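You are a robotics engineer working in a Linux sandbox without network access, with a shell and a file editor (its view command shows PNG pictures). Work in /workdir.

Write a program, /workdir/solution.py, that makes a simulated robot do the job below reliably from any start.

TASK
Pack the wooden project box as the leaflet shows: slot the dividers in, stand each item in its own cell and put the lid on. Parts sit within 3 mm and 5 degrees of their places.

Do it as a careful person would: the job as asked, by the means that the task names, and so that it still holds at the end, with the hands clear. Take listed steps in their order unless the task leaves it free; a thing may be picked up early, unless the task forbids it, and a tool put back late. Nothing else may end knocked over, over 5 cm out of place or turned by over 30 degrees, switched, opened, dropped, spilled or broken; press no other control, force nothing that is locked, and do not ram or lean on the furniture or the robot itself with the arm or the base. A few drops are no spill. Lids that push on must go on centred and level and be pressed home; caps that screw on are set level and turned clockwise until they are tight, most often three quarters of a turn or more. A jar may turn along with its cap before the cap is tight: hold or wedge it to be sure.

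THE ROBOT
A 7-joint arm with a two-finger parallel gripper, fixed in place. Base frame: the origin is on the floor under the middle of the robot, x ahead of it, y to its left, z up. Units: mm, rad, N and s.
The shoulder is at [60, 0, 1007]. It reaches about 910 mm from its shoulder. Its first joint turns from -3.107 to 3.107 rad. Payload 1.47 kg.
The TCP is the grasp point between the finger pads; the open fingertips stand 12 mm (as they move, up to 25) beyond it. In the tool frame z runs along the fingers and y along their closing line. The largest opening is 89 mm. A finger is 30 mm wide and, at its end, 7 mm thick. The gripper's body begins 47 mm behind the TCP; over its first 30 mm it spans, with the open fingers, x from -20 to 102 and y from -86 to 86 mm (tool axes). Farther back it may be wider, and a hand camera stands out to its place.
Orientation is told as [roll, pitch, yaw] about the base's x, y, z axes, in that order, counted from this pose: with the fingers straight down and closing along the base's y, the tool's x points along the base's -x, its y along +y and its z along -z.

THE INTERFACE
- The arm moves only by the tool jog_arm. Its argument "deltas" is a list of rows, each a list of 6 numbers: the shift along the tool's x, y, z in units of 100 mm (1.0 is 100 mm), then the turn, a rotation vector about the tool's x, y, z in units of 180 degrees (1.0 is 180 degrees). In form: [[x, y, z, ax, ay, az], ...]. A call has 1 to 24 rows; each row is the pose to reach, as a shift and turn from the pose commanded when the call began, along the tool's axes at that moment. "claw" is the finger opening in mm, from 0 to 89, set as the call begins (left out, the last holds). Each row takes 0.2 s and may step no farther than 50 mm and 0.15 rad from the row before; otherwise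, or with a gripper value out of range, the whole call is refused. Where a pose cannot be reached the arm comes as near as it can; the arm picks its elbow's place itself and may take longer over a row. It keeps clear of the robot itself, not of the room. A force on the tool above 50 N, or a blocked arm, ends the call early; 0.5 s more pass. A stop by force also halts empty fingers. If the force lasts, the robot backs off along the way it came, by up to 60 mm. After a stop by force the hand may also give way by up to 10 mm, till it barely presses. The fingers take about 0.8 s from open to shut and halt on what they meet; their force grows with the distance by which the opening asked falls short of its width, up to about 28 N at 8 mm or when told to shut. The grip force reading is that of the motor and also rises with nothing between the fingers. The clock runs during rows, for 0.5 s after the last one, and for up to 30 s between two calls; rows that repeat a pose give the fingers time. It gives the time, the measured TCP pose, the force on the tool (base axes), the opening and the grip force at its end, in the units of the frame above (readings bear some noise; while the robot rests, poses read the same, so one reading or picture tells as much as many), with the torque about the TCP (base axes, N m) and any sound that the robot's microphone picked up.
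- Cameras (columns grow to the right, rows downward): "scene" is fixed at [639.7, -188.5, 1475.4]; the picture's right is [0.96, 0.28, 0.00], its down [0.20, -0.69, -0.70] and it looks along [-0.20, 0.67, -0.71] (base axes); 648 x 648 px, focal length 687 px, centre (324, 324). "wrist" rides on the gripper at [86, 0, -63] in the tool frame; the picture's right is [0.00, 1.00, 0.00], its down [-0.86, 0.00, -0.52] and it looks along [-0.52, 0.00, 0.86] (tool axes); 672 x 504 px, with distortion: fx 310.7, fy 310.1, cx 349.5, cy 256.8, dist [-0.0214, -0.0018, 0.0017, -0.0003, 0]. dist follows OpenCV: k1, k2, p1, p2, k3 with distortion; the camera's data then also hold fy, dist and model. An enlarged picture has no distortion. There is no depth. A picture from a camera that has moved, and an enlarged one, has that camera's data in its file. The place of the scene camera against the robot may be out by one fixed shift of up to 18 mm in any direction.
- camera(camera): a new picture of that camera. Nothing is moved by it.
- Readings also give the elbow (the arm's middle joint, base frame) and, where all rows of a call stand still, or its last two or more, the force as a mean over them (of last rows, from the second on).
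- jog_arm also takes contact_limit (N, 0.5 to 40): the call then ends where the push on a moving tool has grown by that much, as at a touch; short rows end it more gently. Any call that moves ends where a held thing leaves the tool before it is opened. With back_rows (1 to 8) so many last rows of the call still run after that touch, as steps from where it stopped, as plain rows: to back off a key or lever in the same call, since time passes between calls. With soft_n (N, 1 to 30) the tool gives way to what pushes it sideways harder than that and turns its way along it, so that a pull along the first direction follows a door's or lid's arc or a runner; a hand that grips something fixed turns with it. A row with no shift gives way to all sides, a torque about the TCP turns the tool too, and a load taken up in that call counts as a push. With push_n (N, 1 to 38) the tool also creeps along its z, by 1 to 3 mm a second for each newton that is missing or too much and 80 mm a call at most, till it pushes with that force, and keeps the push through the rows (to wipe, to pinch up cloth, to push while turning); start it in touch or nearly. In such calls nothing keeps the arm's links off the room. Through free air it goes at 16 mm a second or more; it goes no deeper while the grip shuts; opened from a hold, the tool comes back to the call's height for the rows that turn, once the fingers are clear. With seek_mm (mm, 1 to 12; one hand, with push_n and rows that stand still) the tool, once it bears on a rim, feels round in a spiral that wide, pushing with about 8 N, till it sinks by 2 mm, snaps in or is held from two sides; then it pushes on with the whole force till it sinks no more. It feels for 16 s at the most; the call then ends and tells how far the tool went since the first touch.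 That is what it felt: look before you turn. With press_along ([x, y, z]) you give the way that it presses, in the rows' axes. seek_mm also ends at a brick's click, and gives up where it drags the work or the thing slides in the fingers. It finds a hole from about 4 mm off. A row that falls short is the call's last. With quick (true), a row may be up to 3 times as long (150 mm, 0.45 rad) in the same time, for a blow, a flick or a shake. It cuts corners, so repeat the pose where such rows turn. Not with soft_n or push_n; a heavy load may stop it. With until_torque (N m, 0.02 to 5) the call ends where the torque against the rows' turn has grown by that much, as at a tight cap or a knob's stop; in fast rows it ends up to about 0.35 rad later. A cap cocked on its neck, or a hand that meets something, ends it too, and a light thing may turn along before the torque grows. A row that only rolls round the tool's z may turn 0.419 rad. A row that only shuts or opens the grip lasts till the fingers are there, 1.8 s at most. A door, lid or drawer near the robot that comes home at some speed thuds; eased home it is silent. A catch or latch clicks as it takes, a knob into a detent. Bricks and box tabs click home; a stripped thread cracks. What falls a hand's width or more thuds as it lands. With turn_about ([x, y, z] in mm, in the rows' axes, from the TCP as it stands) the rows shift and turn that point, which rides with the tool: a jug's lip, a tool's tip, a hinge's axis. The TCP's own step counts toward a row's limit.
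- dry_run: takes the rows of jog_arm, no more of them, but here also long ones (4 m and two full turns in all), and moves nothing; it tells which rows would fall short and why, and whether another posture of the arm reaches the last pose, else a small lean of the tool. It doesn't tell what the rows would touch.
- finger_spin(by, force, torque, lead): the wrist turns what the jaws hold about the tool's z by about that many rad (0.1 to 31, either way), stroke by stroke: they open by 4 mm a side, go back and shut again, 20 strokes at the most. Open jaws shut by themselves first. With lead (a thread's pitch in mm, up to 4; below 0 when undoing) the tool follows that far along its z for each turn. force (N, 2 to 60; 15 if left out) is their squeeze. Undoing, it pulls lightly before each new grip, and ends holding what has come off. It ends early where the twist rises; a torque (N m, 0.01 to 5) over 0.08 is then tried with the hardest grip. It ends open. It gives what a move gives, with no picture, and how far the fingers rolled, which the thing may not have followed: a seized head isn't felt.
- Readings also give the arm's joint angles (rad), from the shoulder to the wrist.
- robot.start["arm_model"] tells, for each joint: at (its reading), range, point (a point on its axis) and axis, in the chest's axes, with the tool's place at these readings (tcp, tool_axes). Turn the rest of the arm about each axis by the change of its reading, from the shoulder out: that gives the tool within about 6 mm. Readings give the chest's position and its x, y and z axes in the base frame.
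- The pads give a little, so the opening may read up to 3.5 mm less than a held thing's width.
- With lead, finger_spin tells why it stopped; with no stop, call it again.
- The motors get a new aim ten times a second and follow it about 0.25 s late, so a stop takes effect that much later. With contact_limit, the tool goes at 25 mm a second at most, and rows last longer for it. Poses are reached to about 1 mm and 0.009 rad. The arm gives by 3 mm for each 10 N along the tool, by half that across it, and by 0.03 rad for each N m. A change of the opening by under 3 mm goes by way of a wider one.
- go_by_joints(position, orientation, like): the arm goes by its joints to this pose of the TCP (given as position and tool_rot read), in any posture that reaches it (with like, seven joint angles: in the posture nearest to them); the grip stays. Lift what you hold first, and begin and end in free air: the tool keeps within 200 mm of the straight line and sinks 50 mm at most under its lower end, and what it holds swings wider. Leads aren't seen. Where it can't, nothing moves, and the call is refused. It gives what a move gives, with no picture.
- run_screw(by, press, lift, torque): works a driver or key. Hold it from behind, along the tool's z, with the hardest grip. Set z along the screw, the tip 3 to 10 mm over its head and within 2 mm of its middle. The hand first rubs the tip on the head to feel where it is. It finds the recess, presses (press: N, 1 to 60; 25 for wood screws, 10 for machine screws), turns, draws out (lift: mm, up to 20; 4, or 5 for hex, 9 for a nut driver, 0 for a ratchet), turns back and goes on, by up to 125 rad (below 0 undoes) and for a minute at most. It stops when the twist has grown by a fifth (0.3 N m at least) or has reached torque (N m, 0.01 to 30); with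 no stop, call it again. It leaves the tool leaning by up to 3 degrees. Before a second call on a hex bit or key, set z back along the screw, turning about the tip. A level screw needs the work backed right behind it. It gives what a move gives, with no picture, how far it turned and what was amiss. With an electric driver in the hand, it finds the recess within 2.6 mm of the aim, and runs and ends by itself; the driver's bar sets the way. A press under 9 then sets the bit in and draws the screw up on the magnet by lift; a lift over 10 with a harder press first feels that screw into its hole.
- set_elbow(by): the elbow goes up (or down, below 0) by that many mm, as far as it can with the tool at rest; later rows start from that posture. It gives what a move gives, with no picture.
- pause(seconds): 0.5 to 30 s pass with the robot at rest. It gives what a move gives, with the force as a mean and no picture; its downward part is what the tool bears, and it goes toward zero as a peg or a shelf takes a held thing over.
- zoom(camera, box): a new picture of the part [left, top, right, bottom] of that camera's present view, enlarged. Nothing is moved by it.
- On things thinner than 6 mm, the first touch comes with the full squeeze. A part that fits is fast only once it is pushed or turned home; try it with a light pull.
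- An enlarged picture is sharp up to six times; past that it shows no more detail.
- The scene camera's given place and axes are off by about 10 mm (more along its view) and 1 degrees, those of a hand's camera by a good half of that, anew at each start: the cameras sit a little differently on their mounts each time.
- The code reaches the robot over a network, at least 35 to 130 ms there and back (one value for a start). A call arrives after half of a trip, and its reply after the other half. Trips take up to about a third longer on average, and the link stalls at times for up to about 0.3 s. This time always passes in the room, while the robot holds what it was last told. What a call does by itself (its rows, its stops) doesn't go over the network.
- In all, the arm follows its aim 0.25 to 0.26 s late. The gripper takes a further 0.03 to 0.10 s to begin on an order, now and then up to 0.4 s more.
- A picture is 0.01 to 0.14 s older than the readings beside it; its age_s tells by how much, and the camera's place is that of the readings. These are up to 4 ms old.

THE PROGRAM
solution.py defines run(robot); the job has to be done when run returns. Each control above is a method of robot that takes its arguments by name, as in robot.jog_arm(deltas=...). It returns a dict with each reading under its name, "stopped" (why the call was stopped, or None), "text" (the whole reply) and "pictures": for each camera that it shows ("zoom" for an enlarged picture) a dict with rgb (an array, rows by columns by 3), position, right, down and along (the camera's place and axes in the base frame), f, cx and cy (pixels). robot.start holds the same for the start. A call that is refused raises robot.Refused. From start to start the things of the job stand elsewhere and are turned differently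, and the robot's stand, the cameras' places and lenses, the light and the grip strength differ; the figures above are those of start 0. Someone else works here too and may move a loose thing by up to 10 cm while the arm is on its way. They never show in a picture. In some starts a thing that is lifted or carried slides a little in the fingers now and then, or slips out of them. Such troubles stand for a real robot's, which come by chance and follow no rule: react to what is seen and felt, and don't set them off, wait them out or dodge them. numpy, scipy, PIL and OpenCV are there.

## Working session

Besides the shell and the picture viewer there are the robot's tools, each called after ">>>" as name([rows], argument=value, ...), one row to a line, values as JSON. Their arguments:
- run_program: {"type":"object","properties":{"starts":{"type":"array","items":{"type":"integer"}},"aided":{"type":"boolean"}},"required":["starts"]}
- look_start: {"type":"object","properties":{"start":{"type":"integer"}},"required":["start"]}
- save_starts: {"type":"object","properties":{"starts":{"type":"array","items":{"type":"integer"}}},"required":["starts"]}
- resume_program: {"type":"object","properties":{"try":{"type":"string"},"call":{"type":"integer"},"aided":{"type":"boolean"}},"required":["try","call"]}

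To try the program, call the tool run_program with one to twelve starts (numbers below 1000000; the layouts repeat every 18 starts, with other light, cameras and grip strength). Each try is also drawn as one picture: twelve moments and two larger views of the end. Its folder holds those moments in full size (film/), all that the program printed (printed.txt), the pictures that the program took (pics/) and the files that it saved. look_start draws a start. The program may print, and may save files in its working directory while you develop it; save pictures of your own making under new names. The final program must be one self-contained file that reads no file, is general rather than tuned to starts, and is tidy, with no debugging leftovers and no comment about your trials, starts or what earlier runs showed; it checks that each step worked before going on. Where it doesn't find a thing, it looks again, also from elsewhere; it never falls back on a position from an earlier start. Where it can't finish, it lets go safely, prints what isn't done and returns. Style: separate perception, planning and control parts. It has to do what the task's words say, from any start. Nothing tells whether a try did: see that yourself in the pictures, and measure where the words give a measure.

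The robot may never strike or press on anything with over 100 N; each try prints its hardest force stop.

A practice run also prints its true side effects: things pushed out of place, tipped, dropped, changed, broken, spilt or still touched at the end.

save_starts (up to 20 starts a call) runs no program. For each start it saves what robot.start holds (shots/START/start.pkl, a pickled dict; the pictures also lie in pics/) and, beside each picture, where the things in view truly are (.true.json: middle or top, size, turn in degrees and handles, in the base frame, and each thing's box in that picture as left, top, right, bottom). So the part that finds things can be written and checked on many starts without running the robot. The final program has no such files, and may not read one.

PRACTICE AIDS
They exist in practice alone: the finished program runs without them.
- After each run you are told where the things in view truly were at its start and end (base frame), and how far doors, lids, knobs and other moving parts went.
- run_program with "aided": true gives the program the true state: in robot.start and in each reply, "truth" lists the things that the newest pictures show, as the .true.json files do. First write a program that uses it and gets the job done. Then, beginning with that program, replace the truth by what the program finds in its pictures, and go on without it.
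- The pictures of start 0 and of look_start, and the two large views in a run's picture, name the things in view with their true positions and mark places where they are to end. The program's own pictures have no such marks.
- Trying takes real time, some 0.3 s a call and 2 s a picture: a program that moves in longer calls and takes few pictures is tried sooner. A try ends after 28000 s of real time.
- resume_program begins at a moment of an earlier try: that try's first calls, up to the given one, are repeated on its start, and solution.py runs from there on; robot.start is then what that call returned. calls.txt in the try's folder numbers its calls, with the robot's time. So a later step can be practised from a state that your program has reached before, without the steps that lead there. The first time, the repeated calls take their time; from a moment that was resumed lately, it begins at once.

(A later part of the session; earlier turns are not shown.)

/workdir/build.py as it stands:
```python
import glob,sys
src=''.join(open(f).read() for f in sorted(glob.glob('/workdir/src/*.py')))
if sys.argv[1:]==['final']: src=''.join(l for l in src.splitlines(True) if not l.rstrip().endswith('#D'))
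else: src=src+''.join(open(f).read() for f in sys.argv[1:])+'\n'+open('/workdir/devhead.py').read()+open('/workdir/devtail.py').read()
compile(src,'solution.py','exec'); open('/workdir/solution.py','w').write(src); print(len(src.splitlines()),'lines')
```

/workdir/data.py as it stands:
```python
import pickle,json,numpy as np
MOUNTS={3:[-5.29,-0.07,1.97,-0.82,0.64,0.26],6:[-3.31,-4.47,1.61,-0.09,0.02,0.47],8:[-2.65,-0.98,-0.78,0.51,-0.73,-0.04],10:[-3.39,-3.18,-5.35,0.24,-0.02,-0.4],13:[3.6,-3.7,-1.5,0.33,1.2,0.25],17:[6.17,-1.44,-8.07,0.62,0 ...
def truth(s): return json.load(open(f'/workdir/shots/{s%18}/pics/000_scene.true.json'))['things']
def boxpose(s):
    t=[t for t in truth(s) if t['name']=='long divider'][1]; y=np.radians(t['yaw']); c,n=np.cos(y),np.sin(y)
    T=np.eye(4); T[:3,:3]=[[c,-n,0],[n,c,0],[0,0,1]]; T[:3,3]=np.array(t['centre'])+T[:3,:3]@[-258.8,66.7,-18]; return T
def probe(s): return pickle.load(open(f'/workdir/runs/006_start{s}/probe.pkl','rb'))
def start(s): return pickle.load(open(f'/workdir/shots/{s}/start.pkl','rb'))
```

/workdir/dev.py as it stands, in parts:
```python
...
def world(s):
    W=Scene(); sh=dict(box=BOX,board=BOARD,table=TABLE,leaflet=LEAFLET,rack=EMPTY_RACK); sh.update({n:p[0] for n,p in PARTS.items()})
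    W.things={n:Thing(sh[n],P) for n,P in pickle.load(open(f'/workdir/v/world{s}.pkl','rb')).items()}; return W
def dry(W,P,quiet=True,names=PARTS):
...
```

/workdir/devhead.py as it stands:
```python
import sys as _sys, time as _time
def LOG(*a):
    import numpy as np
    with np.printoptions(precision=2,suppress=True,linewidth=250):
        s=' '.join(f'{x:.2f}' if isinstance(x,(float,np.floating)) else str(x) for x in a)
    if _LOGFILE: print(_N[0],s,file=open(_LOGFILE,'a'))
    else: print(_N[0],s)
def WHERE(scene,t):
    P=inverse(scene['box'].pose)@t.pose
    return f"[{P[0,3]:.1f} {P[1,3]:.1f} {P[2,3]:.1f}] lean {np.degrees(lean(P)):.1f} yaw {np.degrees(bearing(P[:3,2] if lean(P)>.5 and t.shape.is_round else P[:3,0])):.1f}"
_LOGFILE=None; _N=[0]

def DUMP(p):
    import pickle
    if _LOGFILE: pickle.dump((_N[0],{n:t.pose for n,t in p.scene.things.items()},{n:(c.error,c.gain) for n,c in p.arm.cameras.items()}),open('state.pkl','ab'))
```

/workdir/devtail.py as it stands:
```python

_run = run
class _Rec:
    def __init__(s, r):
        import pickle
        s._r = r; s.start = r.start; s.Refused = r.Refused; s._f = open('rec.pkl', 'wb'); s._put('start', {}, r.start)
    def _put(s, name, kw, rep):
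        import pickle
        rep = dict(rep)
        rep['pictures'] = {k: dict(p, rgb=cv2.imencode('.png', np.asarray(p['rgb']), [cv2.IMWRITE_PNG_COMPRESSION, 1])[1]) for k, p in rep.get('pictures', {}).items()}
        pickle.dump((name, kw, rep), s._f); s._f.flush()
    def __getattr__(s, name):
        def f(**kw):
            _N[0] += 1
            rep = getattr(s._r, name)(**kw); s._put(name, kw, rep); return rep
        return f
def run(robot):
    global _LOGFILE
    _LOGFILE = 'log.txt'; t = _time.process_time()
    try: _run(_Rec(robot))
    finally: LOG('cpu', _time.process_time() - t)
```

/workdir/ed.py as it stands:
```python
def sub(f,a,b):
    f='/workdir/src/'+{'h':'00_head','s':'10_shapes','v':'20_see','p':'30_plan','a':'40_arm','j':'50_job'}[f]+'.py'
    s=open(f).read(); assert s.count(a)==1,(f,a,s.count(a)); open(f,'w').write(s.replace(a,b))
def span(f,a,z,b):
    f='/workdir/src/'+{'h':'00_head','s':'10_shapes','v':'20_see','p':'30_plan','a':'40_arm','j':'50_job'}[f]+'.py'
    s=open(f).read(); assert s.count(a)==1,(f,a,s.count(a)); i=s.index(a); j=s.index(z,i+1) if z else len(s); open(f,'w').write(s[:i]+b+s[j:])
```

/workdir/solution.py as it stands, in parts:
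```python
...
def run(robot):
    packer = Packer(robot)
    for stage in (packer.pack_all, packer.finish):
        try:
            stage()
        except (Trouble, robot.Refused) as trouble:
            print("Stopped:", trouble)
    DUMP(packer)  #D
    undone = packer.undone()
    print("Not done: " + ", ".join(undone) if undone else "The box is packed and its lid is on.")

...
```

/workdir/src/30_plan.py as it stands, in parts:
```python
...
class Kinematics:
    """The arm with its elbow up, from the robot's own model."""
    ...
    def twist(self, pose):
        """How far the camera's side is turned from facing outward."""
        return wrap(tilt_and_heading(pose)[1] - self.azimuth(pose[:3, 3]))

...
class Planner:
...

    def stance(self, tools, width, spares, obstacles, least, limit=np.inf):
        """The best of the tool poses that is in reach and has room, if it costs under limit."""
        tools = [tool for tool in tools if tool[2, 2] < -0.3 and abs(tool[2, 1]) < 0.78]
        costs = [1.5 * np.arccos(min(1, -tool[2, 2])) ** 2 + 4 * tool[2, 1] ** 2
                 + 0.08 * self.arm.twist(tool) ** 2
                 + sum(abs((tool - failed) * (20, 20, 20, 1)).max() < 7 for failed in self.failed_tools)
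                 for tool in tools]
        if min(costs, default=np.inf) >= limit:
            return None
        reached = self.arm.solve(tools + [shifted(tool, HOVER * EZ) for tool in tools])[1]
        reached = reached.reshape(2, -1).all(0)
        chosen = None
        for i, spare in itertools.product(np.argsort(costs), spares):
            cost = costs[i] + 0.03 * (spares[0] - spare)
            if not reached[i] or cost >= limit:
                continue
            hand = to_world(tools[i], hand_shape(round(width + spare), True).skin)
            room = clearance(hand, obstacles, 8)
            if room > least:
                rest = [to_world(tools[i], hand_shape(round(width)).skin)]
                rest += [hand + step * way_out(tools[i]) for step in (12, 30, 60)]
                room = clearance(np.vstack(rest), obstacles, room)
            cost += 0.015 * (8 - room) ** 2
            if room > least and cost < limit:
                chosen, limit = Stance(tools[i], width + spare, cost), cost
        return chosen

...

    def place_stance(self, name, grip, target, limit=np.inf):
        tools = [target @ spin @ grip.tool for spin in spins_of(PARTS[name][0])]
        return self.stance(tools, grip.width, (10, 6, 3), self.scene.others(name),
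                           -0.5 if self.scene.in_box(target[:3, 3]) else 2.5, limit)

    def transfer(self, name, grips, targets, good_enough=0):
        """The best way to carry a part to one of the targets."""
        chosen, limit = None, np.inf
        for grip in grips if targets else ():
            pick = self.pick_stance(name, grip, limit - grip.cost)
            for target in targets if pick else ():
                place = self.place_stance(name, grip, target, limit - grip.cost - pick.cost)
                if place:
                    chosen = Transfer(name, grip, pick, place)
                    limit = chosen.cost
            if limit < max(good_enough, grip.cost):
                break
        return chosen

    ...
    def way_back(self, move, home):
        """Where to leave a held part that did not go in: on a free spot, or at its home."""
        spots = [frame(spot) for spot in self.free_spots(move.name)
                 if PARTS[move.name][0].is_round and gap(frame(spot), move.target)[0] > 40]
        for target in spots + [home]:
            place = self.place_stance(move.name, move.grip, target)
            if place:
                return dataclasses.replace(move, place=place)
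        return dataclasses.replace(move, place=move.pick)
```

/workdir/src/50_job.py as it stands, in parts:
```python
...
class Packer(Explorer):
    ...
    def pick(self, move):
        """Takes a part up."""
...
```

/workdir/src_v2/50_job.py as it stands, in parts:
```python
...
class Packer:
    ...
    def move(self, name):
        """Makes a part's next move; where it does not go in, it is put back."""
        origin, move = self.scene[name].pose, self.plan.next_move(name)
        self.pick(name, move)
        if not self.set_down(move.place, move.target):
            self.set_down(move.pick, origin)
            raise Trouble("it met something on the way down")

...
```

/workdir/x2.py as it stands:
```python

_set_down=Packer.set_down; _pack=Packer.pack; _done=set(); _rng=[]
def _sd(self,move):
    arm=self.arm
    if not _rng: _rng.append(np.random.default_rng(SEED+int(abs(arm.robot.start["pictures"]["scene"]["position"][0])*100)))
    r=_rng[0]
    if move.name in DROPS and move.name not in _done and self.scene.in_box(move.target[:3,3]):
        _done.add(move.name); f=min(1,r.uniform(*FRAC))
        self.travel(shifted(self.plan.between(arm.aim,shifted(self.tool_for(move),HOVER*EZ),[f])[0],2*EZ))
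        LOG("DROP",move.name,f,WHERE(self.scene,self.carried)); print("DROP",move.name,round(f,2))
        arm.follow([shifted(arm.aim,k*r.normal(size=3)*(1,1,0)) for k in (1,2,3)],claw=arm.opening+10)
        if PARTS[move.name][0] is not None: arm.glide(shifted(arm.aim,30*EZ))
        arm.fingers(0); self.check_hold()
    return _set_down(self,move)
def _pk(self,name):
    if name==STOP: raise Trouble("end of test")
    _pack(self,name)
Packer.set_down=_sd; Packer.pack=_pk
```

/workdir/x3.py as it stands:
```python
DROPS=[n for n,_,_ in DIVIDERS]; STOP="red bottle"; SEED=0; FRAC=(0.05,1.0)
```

```bash
cd /workdir && cat > e.py <<'E'
from ed import *
span('p','    def stance(self','        if min(costs, default','''    def awkwardness(self, tool, coming_from):
        """The cost of a tool pose that leans, twists the wrist or has failed before."""
        swing = 0 if coming_from is None else self.swing(coming_from, tool)
        return (1.5 * np.arccos(min(1, -tool[2, 2])) ** 2 + 4 * tool[2, 1] ** 2
                + 0.08 * self.arm.twist(tool) ** 2 + 0.04 * swing ** 2
                + sum(abs((tool - other) * (20, 20, 20, 1)).max() < 7 for other in self.failed_tools))

    def stance(self, tools, width, spares, obstacles, least, limit=np.inf, coming_from=None):
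        """The best of the tool poses that is in reach and has room, if it costs under limit."""
        tools = [tool for tool in tools if tool[2, 2] < -0.3 and abs(tool[2, 1]) < 0.78]
        costs = [self.awkwardness(tool, coming_from) for tool in tools]
''')
sub('p','def place_stance(self, name, grip, target, limit=np.inf):','def place_stance(self, name, grip, pick, target, limit=np.inf):')
sub('p','else 2.5, limit)','else 2.5, limit, pick.tool)')
sub('p','self.place_stance(name, grip, target, limit','self.place_stance(name, grip, pick, target, limit')
sub('p','self.place_stance(move.name, move.grip, target)','self.place_stance(move.name, move.grip, move.place, target)')
E
python3 e.py; cat > k.py <<'E'
from dev import *
for s in (3,6,8,10,13,17):
    W=world(s); P=Planner(Kinematics(start(s)),W); print(s); dry(W,P,s!=13)
E
python3 k.py | cut -c1-150; timeout 500 python3 mock.py | cut -c1-120 | tail -22
```

```text
3
  orange bottle    w 32 g 1.20 | tilt 32 roll 0 tw 54 op 50 c 0.71 | tilt 60 roll -0 tw -54 op 42 c 1.90 | [-327.0 -20.0 0.0] lean 0.0 yaw 55.0 5.8s
  orange bottle    w 23 g 0.43 | tilt 0 roll 0 tw -3 op 41 c 0.00 | tilt 0 roll 0 tw 13 op 33 c 0.01 | [-26.0 50.0 5.0] lean 0.0 yaw 90.0 2.4s
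6
  black bottle     w 32 g 0.25 | tilt 20 roll -0 tw -4 op 50 c 0.18 | tilt 20 roll -0 tw 35 op 42 c 0.21 | [117.1 -152.2 0.0] lean 0.0 yaw 115.0 0.7s
  black bottle     w 23 g 0.43 | tilt 0 roll -0 tw 4 op 41 c 0.00 | tilt 0 roll 0 tw -37 op 26 c 1.05 | [78.0 50.0 5.0] lean 0.0 yaw 50.0 2.8s
  purple spool     w 34 g 1.63 | tilt 27 roll 20 tw 62 op 52 c 1.53 | tilt 19 roll -0 tw 91 op 44 c 0.37 | [-157.1 -81.6 17.9] lean 91.0 yaw -157.8 19
  purple spool     w 34 g 0.55 | tilt 31 roll 0 tw 88 op 52 c 1.15 | tilt 60 roll -0 tw 59 op 44 c 1.77 | [57.1 -152.2 0.0] lean 0.0 yaw 145.0 5.9s
  purple spool     w 34 g 0.67 | tilt 0 roll -0 tw -3 op 52 c 0.00 | tilt 0 roll 0 tw -51 op 44 c 0.10 | [26.0 0.0 5.0] lean 0.0 yaw 40.0 4.4s
8
10
  black bottle     w 32 g 0.88 | tilt 3 roll -0 tw 33 op 50 c 0.16 | tilt 0 roll 0 tw 91 op 42 c 0.22 | [-170.4 -28.1 16.1] lean 90.0 yaw -146.9 32.8s
  black bottle     w 32 g 0.66 | tilt 20 roll 0 tw 89 op 50 c 0.78 | tilt 70 roll -0 tw 58 op 42 c 2.34 | [-39.1 -152.2 0.0] lean 0.0 yaw 169.9 6.5s
  black bottle     w 23 g 0.43 | tilt 0 roll -0 tw -4 op 41 c 0.00 | tilt 0 roll 0 tw 34 op 26 c 1.03 | [78.0 50.0 5.0] lean 0.0 yaw 130.0 2.9s
  edge slicker     w 18 g 0.69 | tilt 30 roll -0 tw -1 op 36 c 0.41 | tilt 30 roll -0 tw -23 op 28 c 0.43 | [-291.1 -92.2 0.0] lean 0.0 yaw 109.9 1.0s
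  edge slicker     w 18 g 0.55 | tilt 0 roll -0 tw -3 op 36 c 0.00 | tilt 0 roll 0 tw -23 op 21 c 0.62 | [-78.0 -50.0 5.0] lean 0.0 yaw 90.0 2.4s
  beeswax stick    w 32 g 0.20 | tilt 20 roll -0 tw 1 op 50 c 0.18 | tilt 20 roll -0 tw 3 op 42 c 0.18 | [-315.1 -140.2 -0.0] lean 0.0 yaw 139.9 1.0s
  beeswax stick    w 32 g 0.49 | tilt 0 roll -0 tw 3 op 50 c 0.00 | tilt 0 roll 0 tw -18 op 42 c 0.07 | [-26.0 -50.0 5.0] lean 0.0 yaw 90.0 3.4s
  leather stamp    w 18 g 0.96 | tilt 20 roll -0 tw 5 op 36 c 0.18 | tilt 20 roll -0 tw -3 op 28 c 0.18 | [-255.1 -128.2 0.0] lean 0.0 yaw 129.9 1.0s
  leather stamp    w 18 g 0.79 | tilt 0 roll -0 tw -3 op 36 c 0.00 | tilt 0 roll 0 tw -7 op 21 c 0.61 | [78.0 -50.0 5.0] lean 0.0 yaw 90.0 3.2s
13
  long divider 1   w 3 g 0.00 | tilt 0 roll 0 tw -72 op 21 c 0.20 | tilt 0 roll 0 tw -98 op 13 c 0.89 | [-0.0 25.0 5.0] lean 0.0 yaw -0.0 0.1s
  long divider 2   w 3 g 0.00 | tilt 0 roll 0 tw -71 op 21 c 0.16 | tilt 0 roll 0 tw -99 op 13 c 0.89 | [0.0 -25.0 5.0] lean 0.0 yaw -0.0 0.1s
  short divider 1  w 3 g 0.00 | tilt 0 roll 0 tw -70 op 21 c 0.15 | tilt 0 roll 0 tw -13 op 13 c 0.76 | [-52.0 0.0 5.0] lean 0.0 yaw 90.0 0.0s
  short divider 2  w 3 g 0.00 | tilt 0 roll 0 tw -68 op 21 c 0.15 | tilt 0 roll 0 tw -8 op 13 c 0.10 | [0.0 0.0 5.0] lean 0.0 yaw 90.0 0.0s
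  short divider 3  w 3 g 0.00 | tilt 0 roll 0 tw -67 op 21 c 0.11 | tilt 0 roll 0 tw -3 op 13 c 0.76 | [52.0 0.0 5.0] lean 0.0 yaw 90.0 0.0s
  red bottle       w 23 g 0.43 | tilt 0 roll 0 tw 0 op 41 c 0.00 | tilt 0 roll 0 tw 25 op 26 c 1.02 | [-78.0 50.0 5.0] lean 0.0 yaw 130.0 3.1s
  orange bottle    w 23 g 0.43 | tilt 0 roll 0 tw -5 op 41 c 0.00 | tilt 0 roll 0 tw -10 op 33 c 0.03 | [-26.0 50.0 5.0] lean 0.0 yaw 90.0 2.2s
  blue bottle      w 23 g 0.46 | tilt 10 roll -0 tw 4 op 41 c 0.05 | tilt 10 roll -0 tw -6 op 33 c 0.05 | [26.0 50.0 5.0] lean 0.0 yaw 90.0 1.6s
  black bottle     w 23 g 0.43 | tilt 0 roll 0 tw 5 op 41 c 0.00 | tilt 0 roll 0 tw 39 op 26 c 1.04 | [78.0 50.0 5.0] lean 0.0 yaw 130.0 3.0s
  cream spool      w 34 g 0.76 | tilt 10 roll -0 tw -4 op 52 c 0.05 | tilt 10 roll -0 tw 64 op 40 c 0.45 | [-78.0 0.0 5.0] lean 0.0 yaw 170.0 2.7s
  green spool      w 34 g 0.76 | tilt 10 roll -0 tw 4 op 52 c 0.05 | tilt 10 roll -0 tw 39 op 44 c 0.25 | [-26.0 0.0 5.0] lean 0.0 yaw 140.0 3.2s
  purple spool     w 34 g 0.21 | tilt 20 roll -0 tw 2 op 52 c 0.18 | tilt 20 roll -0 tw 3 op 44 c 0.18 | [-315.1 -140.3 0.0] lean 0.0 yaw 135.0 0.8s
  purple spool     w 34 g 0.67 | tilt 0 roll -0 tw 3 op 52 c 0.00 | tilt 0 roll 0 tw 44 op 44 c 0.06 | [26.0 0.0 5.0] lean 0.0 yaw 140.0 3.9s
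  teal spool       w 34 g 0.44 | tilt 0 roll 0 tw 2 op 52 c 0.00 | tilt 0 roll 0 tw 79 op 44 c 0.53 | [78.0 0.0 5.0] lean 0.0 yaw 170.0 3.2s
  edge slicker     w 18 g 0.58 | tilt 10 roll -0 tw -3 op 36 c 0.05 | tilt 10 roll -0 tw -17 op 21 c 0.65 | [-78.0 -50.0 5.0] lean 0.0 yaw 90.0 1.4s
  beeswax stick    w 32 g 0.49 | tilt 0 roll 0 tw 3 op 50 c 0.00 | tilt 0 roll 0 tw -12 op 42 c 0.05 | [-26.0 -50.0 5.0] lean 0.0 yaw 90.0 3.3s
  rivet tin        w 36 g 0.37 | tilt 0 roll 0 tw -4 op 54 c 0.00 | tilt 0 roll 0 tw -7 op 39 c 0.45 | [26.0 -50.0 5.0] lean 0.0 yaw 90.0 3.7s
  leather stamp    w 18 g 0.79 | tilt 0 roll 0 tw -2 op 36 c 0.00 | tilt 0 roll 0 tw -1 op 21 c 0.59 | [78.0 -50.0 5.0] lean 0.0 yaw 90.0 3.1s
  lid              w 23 g 0.43 | tilt 0 roll 0 tw 23 op 41 c 0.01 | tilt 0 roll 0 tw -8 op 33 c 0.00 | [0.0 0.0 65.2] lean 0.0 yaw -0.0 0.1s
17
  beeswax stick    w 32 g 0.80 | tilt 1 roll 0 tw 40 op 50 c 0.11 | tilt 0 roll -0 tw 88 op 42 c 0.21 | [-182.3 16.1 16.0] lean 90.0 yaw -153.4 38.6s
  beeswax stick    w 32 g 1.07 | tilt 40 roll 0 tw 88 op 50 c 1.22 | tilt 50 roll -0 tw 44 op 42 c 1.21 | [-266.9 -20.3 0.0] lean 0.0 yaw 165.0 8.5s
  beeswax stick    w 32 g 0.49 | tilt 0 roll -0 tw 3 op 50 c 0.00 | tilt 0 roll 0 tw -12 op 42 c 0.05 | [-26.0 -50.0 5.0] lean 0.0 yaw 90.0 3.7s
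move short divider 3 w 36.0 tilt 0.0 0.0 cost 1.1551528307448902 to [-32.0 -0.0 71.7] lean 90.0 yaw 90.0
move short divider 3 w 3.0 tilt 45.00000000000001 0.0 cost 6.698321982291186 to [52.0 0.0 5.0] lean 0.0 yaw 90.0
move red bottle w 23.2 tilt 0.0 0.0 cost 1.493439452635108 to [-78.0 50.0 5.0] lean 0.0 yaw 90.0
move orange bottle w 23.2 tilt 0.0 0.0 cost 0.4373552201283942 to [-26.0 50.0 5.0] lean 0.0 yaw 90.0
move blue bottle w 23.2 tilt 0.0 0.0 cost 0.4525767804680225 to [26.0 50.0 5.0] lean 0.0 yaw 90.0
move black bottle w 23.2 tilt 0.0 0.0 cost 1.4344715247385973 to [78.0 50.0 5.0] lean 0.0 yaw 50.0
move cream spool w 34.0 tilt 0.0 0.0 cost 0.985683791749492 to [-78.0 0.0 5.0] lean 0.0 yaw 10.0
move green spool w 34.0 tilt 0.0 0.0 cost 0.7723870276146025 to [-26.0 -0.0 5.0] lean 0.0 yaw 40.0
move purple spool w 34.0 tilt 0.0 0.0 cost 0.7222919648636648 to [26.0 -0.0 5.0] lean 0.0 yaw 40.0
move teal spool w 34.0 tilt 0.0 0.0 cost 0.967829967798582 to [78.0 -0.0 5.0] lean 0.0 yaw 10.0
move edge slicker w 17.6 tilt 0.0 0.0 cost 1.145725204393174 to [-78.0 -50.0 5.0] lean 0.0 yaw 90.0
move beeswax stick w 32.0 tilt 0.0 0.0 cost 0.531720152961763 to [-26.0 -50.0 5.0] lean 0.0 yaw 90.0
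move rivet tin w 35.8 tilt 0.0 0.0 cost 0.8399430604885777 to [26.0 -50.0 5.0] lean 0.0 yaw 90.0
move leather stamp w 17.6 tilt 0.0 0.0 cost 1.3962870789258397 to [78.0 -50.0 5.0] lean 0.0 yaw 90.0
move lid w 23.0 tilt 20.00000000000001 19.999999999999993 cost 0.9719554616819495 to [0.0 0.0 65.2] lean 0.0 yaw -0.0
undone []
```

```bash
cd /workdir && echo 'DROPS=[n for n,_,_ in LONGS+SHORTS]; STOP="red bottle"; SEED=1; FRAC=(0.0,1.0)' > x3.py && sed -i 's/if name==STOP: raise Trouble("end of test")/if name==STOP: raise self.arm.robot.Refused("end of test")/' x2.py && python3 build.py x2.py x3.py && sed -i 's/print("Not done: " + ", ".join(undone) if/print("Not done: " + ", ".join(undone[:3]) if/' solution.py
```

```text
2263 lines
```

>>> run_program(starts=[1,2,3,4,5,7], aided=true)

```text
start 1: the program ran to its end; ended at 849 s after 428 calls; force stops 0; side effects: none; picture: runs/013_start1/film.png
truly, at the start (base frame, mm): long divider middle [528.0, -65.0, 767.0], turned -90.0 degrees; long divider middle [559.0, -65.0, 767.0], turned -90.0 degrees; short divider middle [435.0, -65.0, 767.0], turned -90.0 degrees; short divider middle [466.0, -65.0, 767.0], turned -90.0 degrees; short divider middle [497.0, -65.0, 767.0], turned -90.0 degrees; small dye bottle middle [490.0, 100.0, 778.0], turned 171.0 degrees; small dye bottle middle [489.0, 611.0, 769.0], turned -135.0 degrees; small dye bottle middle [453.0, 181.0, 778.0], turned 38.0 degrees; small dye bottle middle [607.0, 426.0, 778.0], turned -98.0 degrees; waxed thread spool middle [567.0, 640.0, 768.0], turned -24.0 degrees; waxed thread spool middle [503.0, 412.0, 777.0], turned -99.0 degrees; waxed thread spool middle [701.0, 461.0, 777.0], turned -162.0 degrees;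 waxed thread spool middle [406.0, 268.0, 777.0], turned 66.0 degrees; edge slicker middle [468.0, 249.0, 778.0], turned -150.0 degrees; beeswax stick middle [433.0, 417.0, 776.0], turned -35.0 degrees; rivet tin middle [660.0, 525.0, 776.0], turned -22.0 degrees
truly, at the end (base frame, mm): long divider middle [601.0, 194.0, 772.0], turned -90.0 degrees; long divider middle [650.0, 194.0, 772.0], turned -90.0 degrees; short divider middle [626.0, 142.0, 772.0], turned 0.0 degrees; short divider middle [626.0, 194.0, 772.0], turned 0.0 degrees; short divider middle [625.0, 246.0, 772.0], turned 0.0 degrees; small dye bottle middle [490.0, 100.0, 778.0], turned 171.0 degrees; small dye bottle middle [489.0, 611.0, 769.0], turned -135.0 degrees; small dye bottle middle [453.0, 181.0, 778.0], turned 38.0 degrees; small dye bottle middle [607.0, 426.0, 778.0], turned -98.0 degrees; waxed thread spool middle [567.0, 640.0, 768.0], turned -24.0 degrees; waxed thread spool middle [503.0, 412.0, 777.0], turned -99.0 degrees; waxed thread spool middle [701.0, 461.0, 777.0], turned -163.0 degrees; waxed thread spool middle [406.0, 268.0, 777.0], turned 66.0 degrees; edge slicker middle [468.0, 249.0, 778.0], turned -150.0 degrees; beeswax stick middle [433.0, 417.0, 776.0], turned -35.0 degrees; rivet tin middle [660.0, 525.0, 776.0], turned -22.0 degrees
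DROP long divider 1 0.8
long divider 1: it slipped out of the fingers
DROP long divider 2 0.04
long divider 2: it slipped out of the fingers
DROP short divider 1 0.21
short divider 1: it slipped out of the fingers
DROP short divider 2 0.7
short divider 2: it slipped out of the fingers
DROP short divider 3 0.08
short divider 3: it slipped out of the fingers
short divider 3: it is not where it was
short divider 3: it is not where it was
short divider 3: it is not where it was
short divider 3: it is not where it was
short divider 3: it is not where it was
short divider 3: it is not where it was
short divider 3: it is not where it was
short divider 3: it is not where it was
short divider 3: it is not where it was
short divider 3: it could not be put in its place
short divider 3: it is not where it was
short divider 3: it is not where it was
short divider 3: it is not where it was
short divider 3: it is not where it was
short divider 3: it is not where it was
short divider 3: it is not where it was
short divider 3: it is not where it was
Stopped: end of test
Not done: red bottle, orange bottle, blue bottle

start 2: the program ran to its end; ended at 645 s after 324 calls; force stops 0; side effects: none; picture: runs/013_start2/film.png
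truly, at the start (base frame, mm): long divider middle [525.0, 151.0, 767.0], turned -45.0 degrees; long divider middle [547.0, 172.0, 767.0], turned -45.0 degrees; short divider middle [460.0, 85.0, 767.0], turned -45.0 degrees; short divider middle [482.0, 107.0, 767.0], turned -45.0 degrees; short divider middle [503.0, 129.0, 767.0], turned -45.0 degrees; small dye bottle middle [322.0, 211.0, 778.0], turned 103.0 degrees; small dye bottle middle [90.0, 702.0, 769.0], turned 52.0 degrees; small dye bottle middle [177.0, 556.0, 778.0], turned -14.0 degrees; small dye bottle middle [350.0, 593.0, 778.0], turned 7.0 degrees; waxed thread spool middle [234.0, 674.0, 777.0], turned 71.0 degrees; waxed thread spool middle [58.0, 441.0, 777.0], turned -50.0 degrees; waxed thread spool middle [21.0, 523.0, 777.0], turned -11.0 degrees; waxed thread spool middle [127.0, 488.0, 777.0], turned 110.0 degrees; edge slicker middle [2.0, 595.0, 769.0], turned -75.0 degrees; beeswax stick middle [195.0, 463.0, 776.0], turned -96.0 degrees; rivet tin middle [260.0, 347.0, 776.0], turned 133.0 degrees
truly, at the end (base frame, mm): long divider middle [390.0, 384.0, 772.0], turned -45.0 degrees; long divider middle [426.0, 419.0, 772.0], turned 135.0 degrees; short divider middle [445.0, 365.0, 772.0], turned 45.0 degrees; short divider middle [408.0, 401.0, 772.0], turned 45.0 degrees; short divider middle [372.0, 439.0, 772.0], turned 45.0 degrees; small dye bottle middle [322.0, 211.0, 778.0], turned 103.0 degrees; small dye bottle middle [177.0, 556.0, 778.0], turned -14.0 degrees; small dye bottle middle [350.0, 593.0, 778.0], turned 7.0 degrees; waxed thread spool middle [58.0, 441.0, 777.0], turned -50.0 degrees; waxed thread spool middle [21.0, 523.0, 777.0], turned -11.0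 degrees; waxed thread spool middle [127.0, 488.0, 777.0], turned 110.0 degrees; edge slicker middle [2.0, 595.0, 769.0], turned -75.0 degrees; beeswax stick middle [195.0, 463.0, 776.0], turned -96.0 degrees; rivet tin middle [260.0, 347.0, 776.0], turned 133.0 degrees; short leather stamp middle [259.0, 527.0, 778.0], turned -123.0 degrees; clear box lid middle [681.0, 247.0, 767.0], turned -56.0 degrees
DROP long divider 1 0.6
long divider 1: it slipped out of the fingers
DROP long divider 2 0.25
long divider 2: it slipped out of the fingers
DROP short divider 1 0.63
short divider 1: it slipped out of the fingers
DROP short divider 2 0.46
short divider 2: it slipped out of the fingers
DROP short divider 3 0.63
short divider 3: it slipped out of the fingers
Stopped: end of test
Not done: red bottle, orange bottle, blue bottle

start 3: the program ran to its end; ended at 769 s after 371 calls; force stops 0; side effects: none; picture: runs/013_start3/film.png
truly, at the start (base frame, mm): long divider middle [667.0, 9.0, 767.0], turned -45.0 degrees; long divider middle [689.0, 31.0, 767.0], turned -45.0 degrees; short divider middle [601.0, -57.0, 767.0], turned -45.0 degrees; short divider middle [623.0, -35.0, 767.0], turned -45.0 degrees; short divider middle [645.0, -13.0, 767.0], turned -45.0 degrees; small dye bottle middle [362.0, 270.0, 778.0], turned 151.0 degrees; small dye bottle middle [154.0, 498.0, 755.0], turned -134.0 degrees; small dye bottle middle [220.0, 349.0, 778.0], turned -128.0 degrees; small dye bottle middle [372.0, 431.0, 778.0], turned -173.0 degrees; waxed thread spool middle [414.0, 483.0, 777.0], turned -4.0 degrees; waxed thread spool middle [315.0, 361.0, 777.0], turned 134.0 degrees; waxed thread spool middle [243.0, 573.0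, 768.0], turned -114.0 degrees; waxed thread spool middle [412.0, 166.0, 777.0], turned -89.0 degrees; edge slicker middle [270.0, 293.0, 778.0], turned -21.0 degrees; beeswax stick middle [520.0, 115.0, 776.0], turned -86.0 degrees; rivet tin middle [137.0, 386.0, 776.0], turned 82.0 degrees
truly, at the end (base frame, mm): long divider middle [535.0, 244.0, 772.0], turned -44.0 degrees; long divider middle [570.0, 280.0, 772.0], turned -44.0 degrees; short divider middle [590.0, 225.0, 772.0], turned 46.0 degrees; short divider middle [553.0, 262.0, 772.0], turned 46.0 degrees; short divider middle [515.0, 299.0, 772.0], turned 46.0 degrees; small dye bottle middle [362.0, 270.0, 778.0], turned 151.0 degrees; small dye bottle middle [154.0, 498.0, 755.0], turned -134.0 degrees; small dye bottle middle [220.0, 349.0, 778.0], turned -128.0 degrees; small dye bottle middle [372.0, 431.0, 778.0], turned -173.0 degrees; waxed thread spool middle [414.0, 483.0, 777.0], turned -4.0 degrees; waxed thread spool middle [315.0, 361.0, 777.0], turned 134.0 degrees; waxed thread spool middle [243.0, 573.0, 768.0], turned -114.0 degrees; waxed thread spool middle [412.0, 166.0, 777.0], turned -89.0 degrees; edge slicker middle [270.0, 293.0, 778.0], turned -21.0 degrees; beeswax stick middle [433.0, 386.0, 776.0], turned -66.0 degrees; rivet tin middle [137.0, 386.0, 776.0], turned 82.0 degrees
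DROP long divider 1 0.27
long divider 1: it slipped out of the fingers
DROP long divider 2 1.0
long divider 2: it slipped out of the fingers
DROP short divider 1 0.69
short divider 1: it slipped out of the fingers
DROP short divider 2 0.78
short divider 2: it slipped out of the fingers
DROP short divider 3 0.62
short divider 3: it slipped out of the fingers
Stopped: end of test
Not done: red bottle, orange bottle, blue bottle

start 4: the program crashed; ended at 624 s after 312 calls; force stops 0; side effects: none; picture: runs/013_start4/film.png
truly, at the start (base frame, mm): long divider middle [525.0, 80.0, 767.0], turned -45.0 degrees; long divider middle [547.0, 102.0, 767.0], turned -45.0 degrees; short divider middle [460.0, 14.0, 767.0], turned -45.0 degrees; short divider middle [482.0, 36.0, 767.0], turned -45.0 degrees; short divider middle [503.0, 58.0, 767.0], turned -45.0 degrees; small dye bottle middle [250.0, 261.0, 778.0], turned -92.0 degrees; small dye bottle middle [130.0, 659.0, 769.0], turned -44.0 degrees; small dye bottle middle [269.0, 177.0, 778.0], turned -168.0 degrees; small dye bottle middle [281.0, 514.0, 778.0], turned 166.0 degrees; waxed thread spool middle [337.0, 222.0, 777.0], turned 115.0 degrees; waxed thread spool middle [110.0, 484.0, 777.0], turned -128.0 degrees; waxed thread spool middle [165.0, 435.0, 777.0], turned -138.0 degrees; waxed thread spool middle [224.0, 605.0, 777.0], turned -98.0 degrees; edge slicker middle [73.0, 530.0, 778.0], turned 48.0 degrees; beeswax stick middle [-9.0, 513.0, 767.0], turned -53.0 degrees; rivet tin middle [60.0, 590.0, 767.0], turned 54.0 degrees
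truly, at the end (base frame, mm): long divider middle [386.0, 315.0, 772.0], turned -45.0 degrees; long divider middle [421.0, 351.0, 772.0], turned -45.0 degrees; short divider middle [460.0, 14.0, 767.0], turned -45.0 degrees; short divider middle [227.0, 210.0, 750.0], turned -175.0 degrees; short divider middle [367.0, 369.0, 772.0], turned 45.0 degrees; small dye bottle middle [250.0, 261.0, 778.0], turned -92.0 degrees; small dye bottle middle [130.0, 659.0, 769.0], turned -44.0 degrees; small dye bottle middle [269.0, 176.0, 778.0], turned -168.0 degrees; small dye bottle middle [281.0, 514.0, 778.0], turned 166.0 degrees; waxed thread spool middle [337.0, 222.0, 777.0], turned 115.0 degrees; waxed thread spool middle [110.0, 484.0, 777.0], turned -128.0 degrees; waxed thread spool middle [165.0, 435.0, 777.0], turned -138.0 degrees; waxed thread spool middle [224.0, 605.0, 777.0], turned -98.0 degrees; edge slicker middle [73.0, 530.0, 778.0], turned 48.0 degrees; beeswax stick middle [-9.0, 513.0, 767.0], turned -53.0 degrees; rivet tin middle [60.0, 590.0, 767.0], turned 54.0 degrees
long divider 1: it slipped out of the fingers
DROP long divider 2 0.09
long divider 2: it slipped out of the fingers
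DROP short divider 1 0.76
short divider 1: it slipped out of the fingers
DROP short divider 2 0.89
short divider 2: it slipped out of the fingers
short divider 2: the box was not found again
Traceback (most recent call last):
  File "solution.py", line 2262, in run
    try: _run(_Rec(robot))
         ~~~~^^^^^^^^^^^^^
  File "solution.py", line 2202, in run
    stage()
    ~~~~~^^
  File "solution.py", line 2173, in pack_all
    self.pack(name)
    ~~~~~~~~~^^^^^^
  File "solution.py", line 2224, in _pk
    _pack(self,name)
    ~~~~~^^^^^^^^^^^
  File "solution.py", line 2126, in pack
    self.make(move)
    ~~~~~~~~~^^^^^^
  File "solution.py", line 2097, in make
    self.carry(move)
    ~~~~~~~~~~^^^^^^
  File "solution.py", line 2085, in carry
    if not (self.set_down(move) or self.set_down(move)):
            ~~~~~~~~~~~~~^^^^^^
  File "solution.py", line 2221, in _sd
    return _set_down(self,move)
  File "solution.py", line 2050, in set_down
    tool = self.tool_for(move)
  File "solution.py", line 1992, in tool_for
    if PARTS[self.held][0].is_round:
       ~~~~~^^^^^^^^^^^
KeyError: None

start 5: the program ran to its end; ended at 641 s after 310 calls; force stops 0; side effects: none; picture: runs/013_start5/film.png
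truly, at the start (base frame, mm): long divider middle [561.0, 257.0, 767.0], turned -45.0 degrees; long divider middle [583.0, 278.0, 767.0], turned -45.0 degrees; short divider middle [495.0, 191.0, 767.0], turned -45.0 degrees; short divider middle [517.0, 213.0, 767.0], turned -45.0 degrees; short divider middle [539.0, 235.0, 767.0], turned -45.0 degrees; small dye bottle middle [197.0, 819.0, 778.0], turned -177.0 degrees; small dye bottle middle [132.0, 527.0, 778.0], turned -38.0 degrees; small dye bottle middle [370.0, 696.0, 778.0], turned 170.0 degrees; small dye bottle middle [9.0, 697.0, 769.0], turned -168.0 degrees; waxed thread spool middle [334.0, 628.0, 777.0], turned 25.0 degrees; waxed thread spool middle [228.0, 425.0, 777.0], turned 119.0 degrees; waxed thread spool middle [60.0, 636.0, 777.0], turned -61.0 degrees; waxed thread spool middle [265.0, 559.0, 777.0], turned -49.0 degrees; edge slicker middle [320.0, 445.0, 778.0], turned 48.0 degrees; beeswax stick middle [100.0, 564.0, 776.0], turned -125.0 degrees; rivet tin middle [289.0, 738.0, 776.0], turned 47.0 degrees
truly, at the end (base frame, mm): long divider middle [426.0, 492.0, 772.0], turned 135.0 degrees; long divider middle [461.0, 527.0, 772.0], turned 135.0 degrees; short divider middle [481.0, 472.0, 772.0], turned 45.0 degrees; short divider middle [444.0, 509.0, 772.0], turned 45.0 degrees; short divider middle [407.0, 545.0, 772.0], turned 45.0 degrees; small dye bottle middle [197.0, 820.0, 778.0], turned -177.0 degrees; small dye bottle middle [132.0, 527.0, 778.0], turned -38.0 degrees; small dye bottle middle [370.0, 696.0, 778.0], turned 170.0 degrees; small dye bottle middle [9.0, 697.0, 769.0], turned -168.0 degrees; waxed thread spool middle [334.0, 628.0, 777.0],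 turned 25.0 degrees; waxed thread spool middle [228.0, 425.0, 777.0], turned 119.0 degrees; waxed thread spool middle [60.0, 636.0, 777.0], turned -61.0 degrees; waxed thread spool middle [265.0, 559.0, 777.0], turned -49.0 degrees; edge slicker middle [320.0, 445.0, 778.0], turned 48.0 degrees; beeswax stick middle [100.0, 564.0, 776.0], turned -125.0 degrees; rivet tin middle [289.0, 738.0, 776.0], turned 47.0 degrees
DROP long divider 1 0.07
long divider 1: it slipped out of the fingers
DROP long divider 2 0.26
long divider 2: it slipped out of the fingers
DROP short divider 1 0.12
short divider 1: it slipped out of the fingers
DROP short divider 2 0.86
short divider 2: it slipped out of the fingers
DROP short divider 3 0.53
short divider 3: it slipped out of the fingers
Stopped: end of test
Not done: red bottle, orange bottle, blue bottle

start 7: the program ran to its end; ended at 550 s after 269 calls; force stops 0; side effects: none; picture: runs/013_start7/film.png
truly, at the start (base frame, mm): long divider middle [478.0, -115.0, 767.0], turned -90.0 degrees; long divider middle [509.0, -115.0, 767.0], turned -90.0 degrees; short divider middle [385.0, -115.0, 767.0], turned -90.0 degrees; short divider middle [416.0, -115.0, 767.0], turned -90.0 degrees; short divider middle [447.0, -115.0, 767.0], turned -90.0 degrees; small dye bottle middle [627.0, 438.0, 778.0], turned 63.0 degrees; small dye bottle middle [500.0, 489.0, 778.0], turned 112.0 degrees; small dye bottle middle [648.0, 319.0, 778.0], turned -23.0 degrees; small dye bottle middle [637.0, 539.0, 778.0], turned 64.0 degrees; waxed thread spool middle [374.0, 206.0, 777.0], turned 83.0 degrees; waxed thread spool middle [449.0, 188.0, 777.0], turned -64.0 degrees; waxed thread spool middle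 [409.0, 595.0, 768.0], turned 55.0 degrees; waxed thread spool middle [384.0, 87.0, 777.0], turned -86.0 degrees; edge slicker middle [503.0, 412.0, 778.0], turned 25.0 degrees; beeswax stick middle [570.0, 590.0, 767.0], turned -109.0 degrees; rivet tin middle [485.0, 581.0, 767.0], turned -136.0 degrees
truly, at the end (base frame, mm): long divider middle [551.0, 145.0, 772.0], turned -90.0 degrees; long divider middle [601.0, 146.0, 772.0], turned -90.0 degrees; short divider middle [576.0, 94.0, 772.0], turned 0.0 degrees; short divider middle [576.0, 146.0, 772.0], turned 0.0 degrees; short divider middle [576.0, 198.0, 772.0], turned 0.0 degrees; small dye bottle middle [627.0, 438.0, 778.0], turned 63.0 degrees; small dye bottle middle [500.0, 489.0, 778.0], turned 112.0 degrees; small dye bottle middle [648.0, 319.0, 778.0], turned -23.0 degrees; small dye bottle middle [637.0, 539.0, 778.0], turned 64.0 degrees; waxed thread spool middle [374.0, 206.0, 777.0], turned 83.0 degrees; waxed thread spool middle [449.0, 188.0, 777.0], turned -64.0 degrees; waxed thread spool middle [409.0, 595.0, 768.0], turned 55.0 degrees; waxed thread spool middle [384.0, 87.0, 777.0], turned -86.0 degrees; edge slicker middle [503.0, 412.0, 778.0], turned 25.0 degrees; beeswax stick middle [570.0, 590.0, 767.0], turned -109.0 degrees; rivet tin middle [485.0, 581.0, 767.0], turned -136.0 degrees
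DROP long divider 1 0.81
long divider 1: it slipped out of the fingers
DROP long divider 2 0.22
long divider 2: it slipped out of the fingers
DROP short divider 1 0.87
short divider 1: it slipped out of the fingers
DROP short divider 2 0.37
short divider 2: it slipped out of the fingers
DROP short divider 3 0.92
short divider 3: it slipped out of the fingers
Stopped: end of test
Not done: red bottle, orange bottle, blue bottle
```

```bash
cd /workdir; cat > ev.sh <<'E'
#!/bin/sh
# ev.sh run from to : events only
awk -v a=${2:-0} -v b=${3:-9999} '$1>=a && $1<=b' /workdir/runs/$1/log.txt | grep -v "   refine\|   jog\| posture\|gone \[\]\| pressed True" | sed 's/ divider//; s/  */ /g' | cut -c1-130
E
sh ev.sh 013_start1 | grep -A16 "DROP short 3"; echo; sh ev.sh 013_start4 | grep -A60 "DROP short 2"
```

```text
245 DROP short 3 0.08 [243.0 -173.8 87.3] lean 0.2 yaw 7.4
248 TROUBLE short 3 it slipped out of the fingers
254 find short 3 0.63 [242.3 -174.1 11.6] lean 0.6 yaw 7.5
258 confirm short 3 2 0.75 [242.4 -174.4 11.4] lean 0.2 yaw 7.6
258 move short 3 w 3.00 tilt 0.18 0.00 cost 0.88 to [52.0 0.0 5.0] lean 0.0 yaw 90.0
260 confirm short 3 1 0.82 [243.9 -173.9 0.0] lean 0.0 yaw 7.5
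260 TROUBLE short 3 it is not where it was
264 confirm short 3 1 0.70 [237.9 -179.9 0.0] lean 0.0 yaw 7.5
264 move short 3 w 3.00 tilt 0.00 0.00 cost 0.88 to [52.0 0.0 5.0] lean 0.0 yaw 90.0
266 confirm short 3 1 0.81 [230.2 -175.0 0.0] lean 0.0 yaw 7.5
266 TROUBLE short 3 it is not where it was
271 confirm short 3 2 0.46 [239.5 -179.3 1.4] lean 0.4 yaw 7.5
271 move short 3 w 3.00 tilt 0.36 0.00 cost 0.88 to [52.0 0.0 5.0] lean 0.0 yaw 90.0
273 confirm short 3 1 0.81 [230.2 -175.2 0.0] lean 0.0 yaw 7.5
273 TROUBLE short 3 it is not where it was
278 confirm short 3 2 0.42 [242.3 -173.5 1.6] lean 3.0 yaw 7.6
284 find short 3 0.61 [242.3 -174.3 11.0] lean 0.3 yaw 7.5

245 DROP short 2 0.89 [29.6 -17.5 91.5] lean 0.2 yaw 80.0
248 TROUBLE short 2 it slipped out of the fingers
254 find short 2 0.48 [32.0 -6.7 53.2] lean 94.7 yaw 83.0
258 confirm short 2 2 0.75 [31.9 -7.1 51.1] lean 92.1 yaw 82.8
258 move short 2 w 36.00 tilt 16.37 0.00 cost 0.13 to [32.0 0.0 71.7] lean 90.0 yaw 90.0
263 grip short 2 35.90 36.00
266 watch [-1.1 -2.8 0.0] lean 0.0 yaw 0.4 0.92
272 box again [-0.1 0.6 0.0] lean 0.0 yaw -0.1 [404.37 334.68 749.4 ] 0.38
272 TROUBLE short 2 the box was not found again
285 confirm short 2 3 0.28 [115.6 -7.1 106.9] lean 76.2 yaw 82.9
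291 find short 2 0.44 [91.3 2.7 49.9] lean 89.8 yaw -90.6
297 confirm short 2 3 0.78 [91.6 -0.5 51.3] lean 91.0 yaw -90.7
297 move short 2 w 36.00 tilt 17.18 0.00 cost 3.60 to [32.0 -0.0 71.7] lean 90.0 yaw 90.0
302 grip short 2 36.20 36.00
305 watch [0.3 -1.3 0.0] lean 0.0 yaw -0.8 0.86
312 box again [-1.0 -0.2 0.0] lean 0.0 yaw 0.0 [403.12 333.21 749.4 ] 0.73
312 cpu 66.43
```

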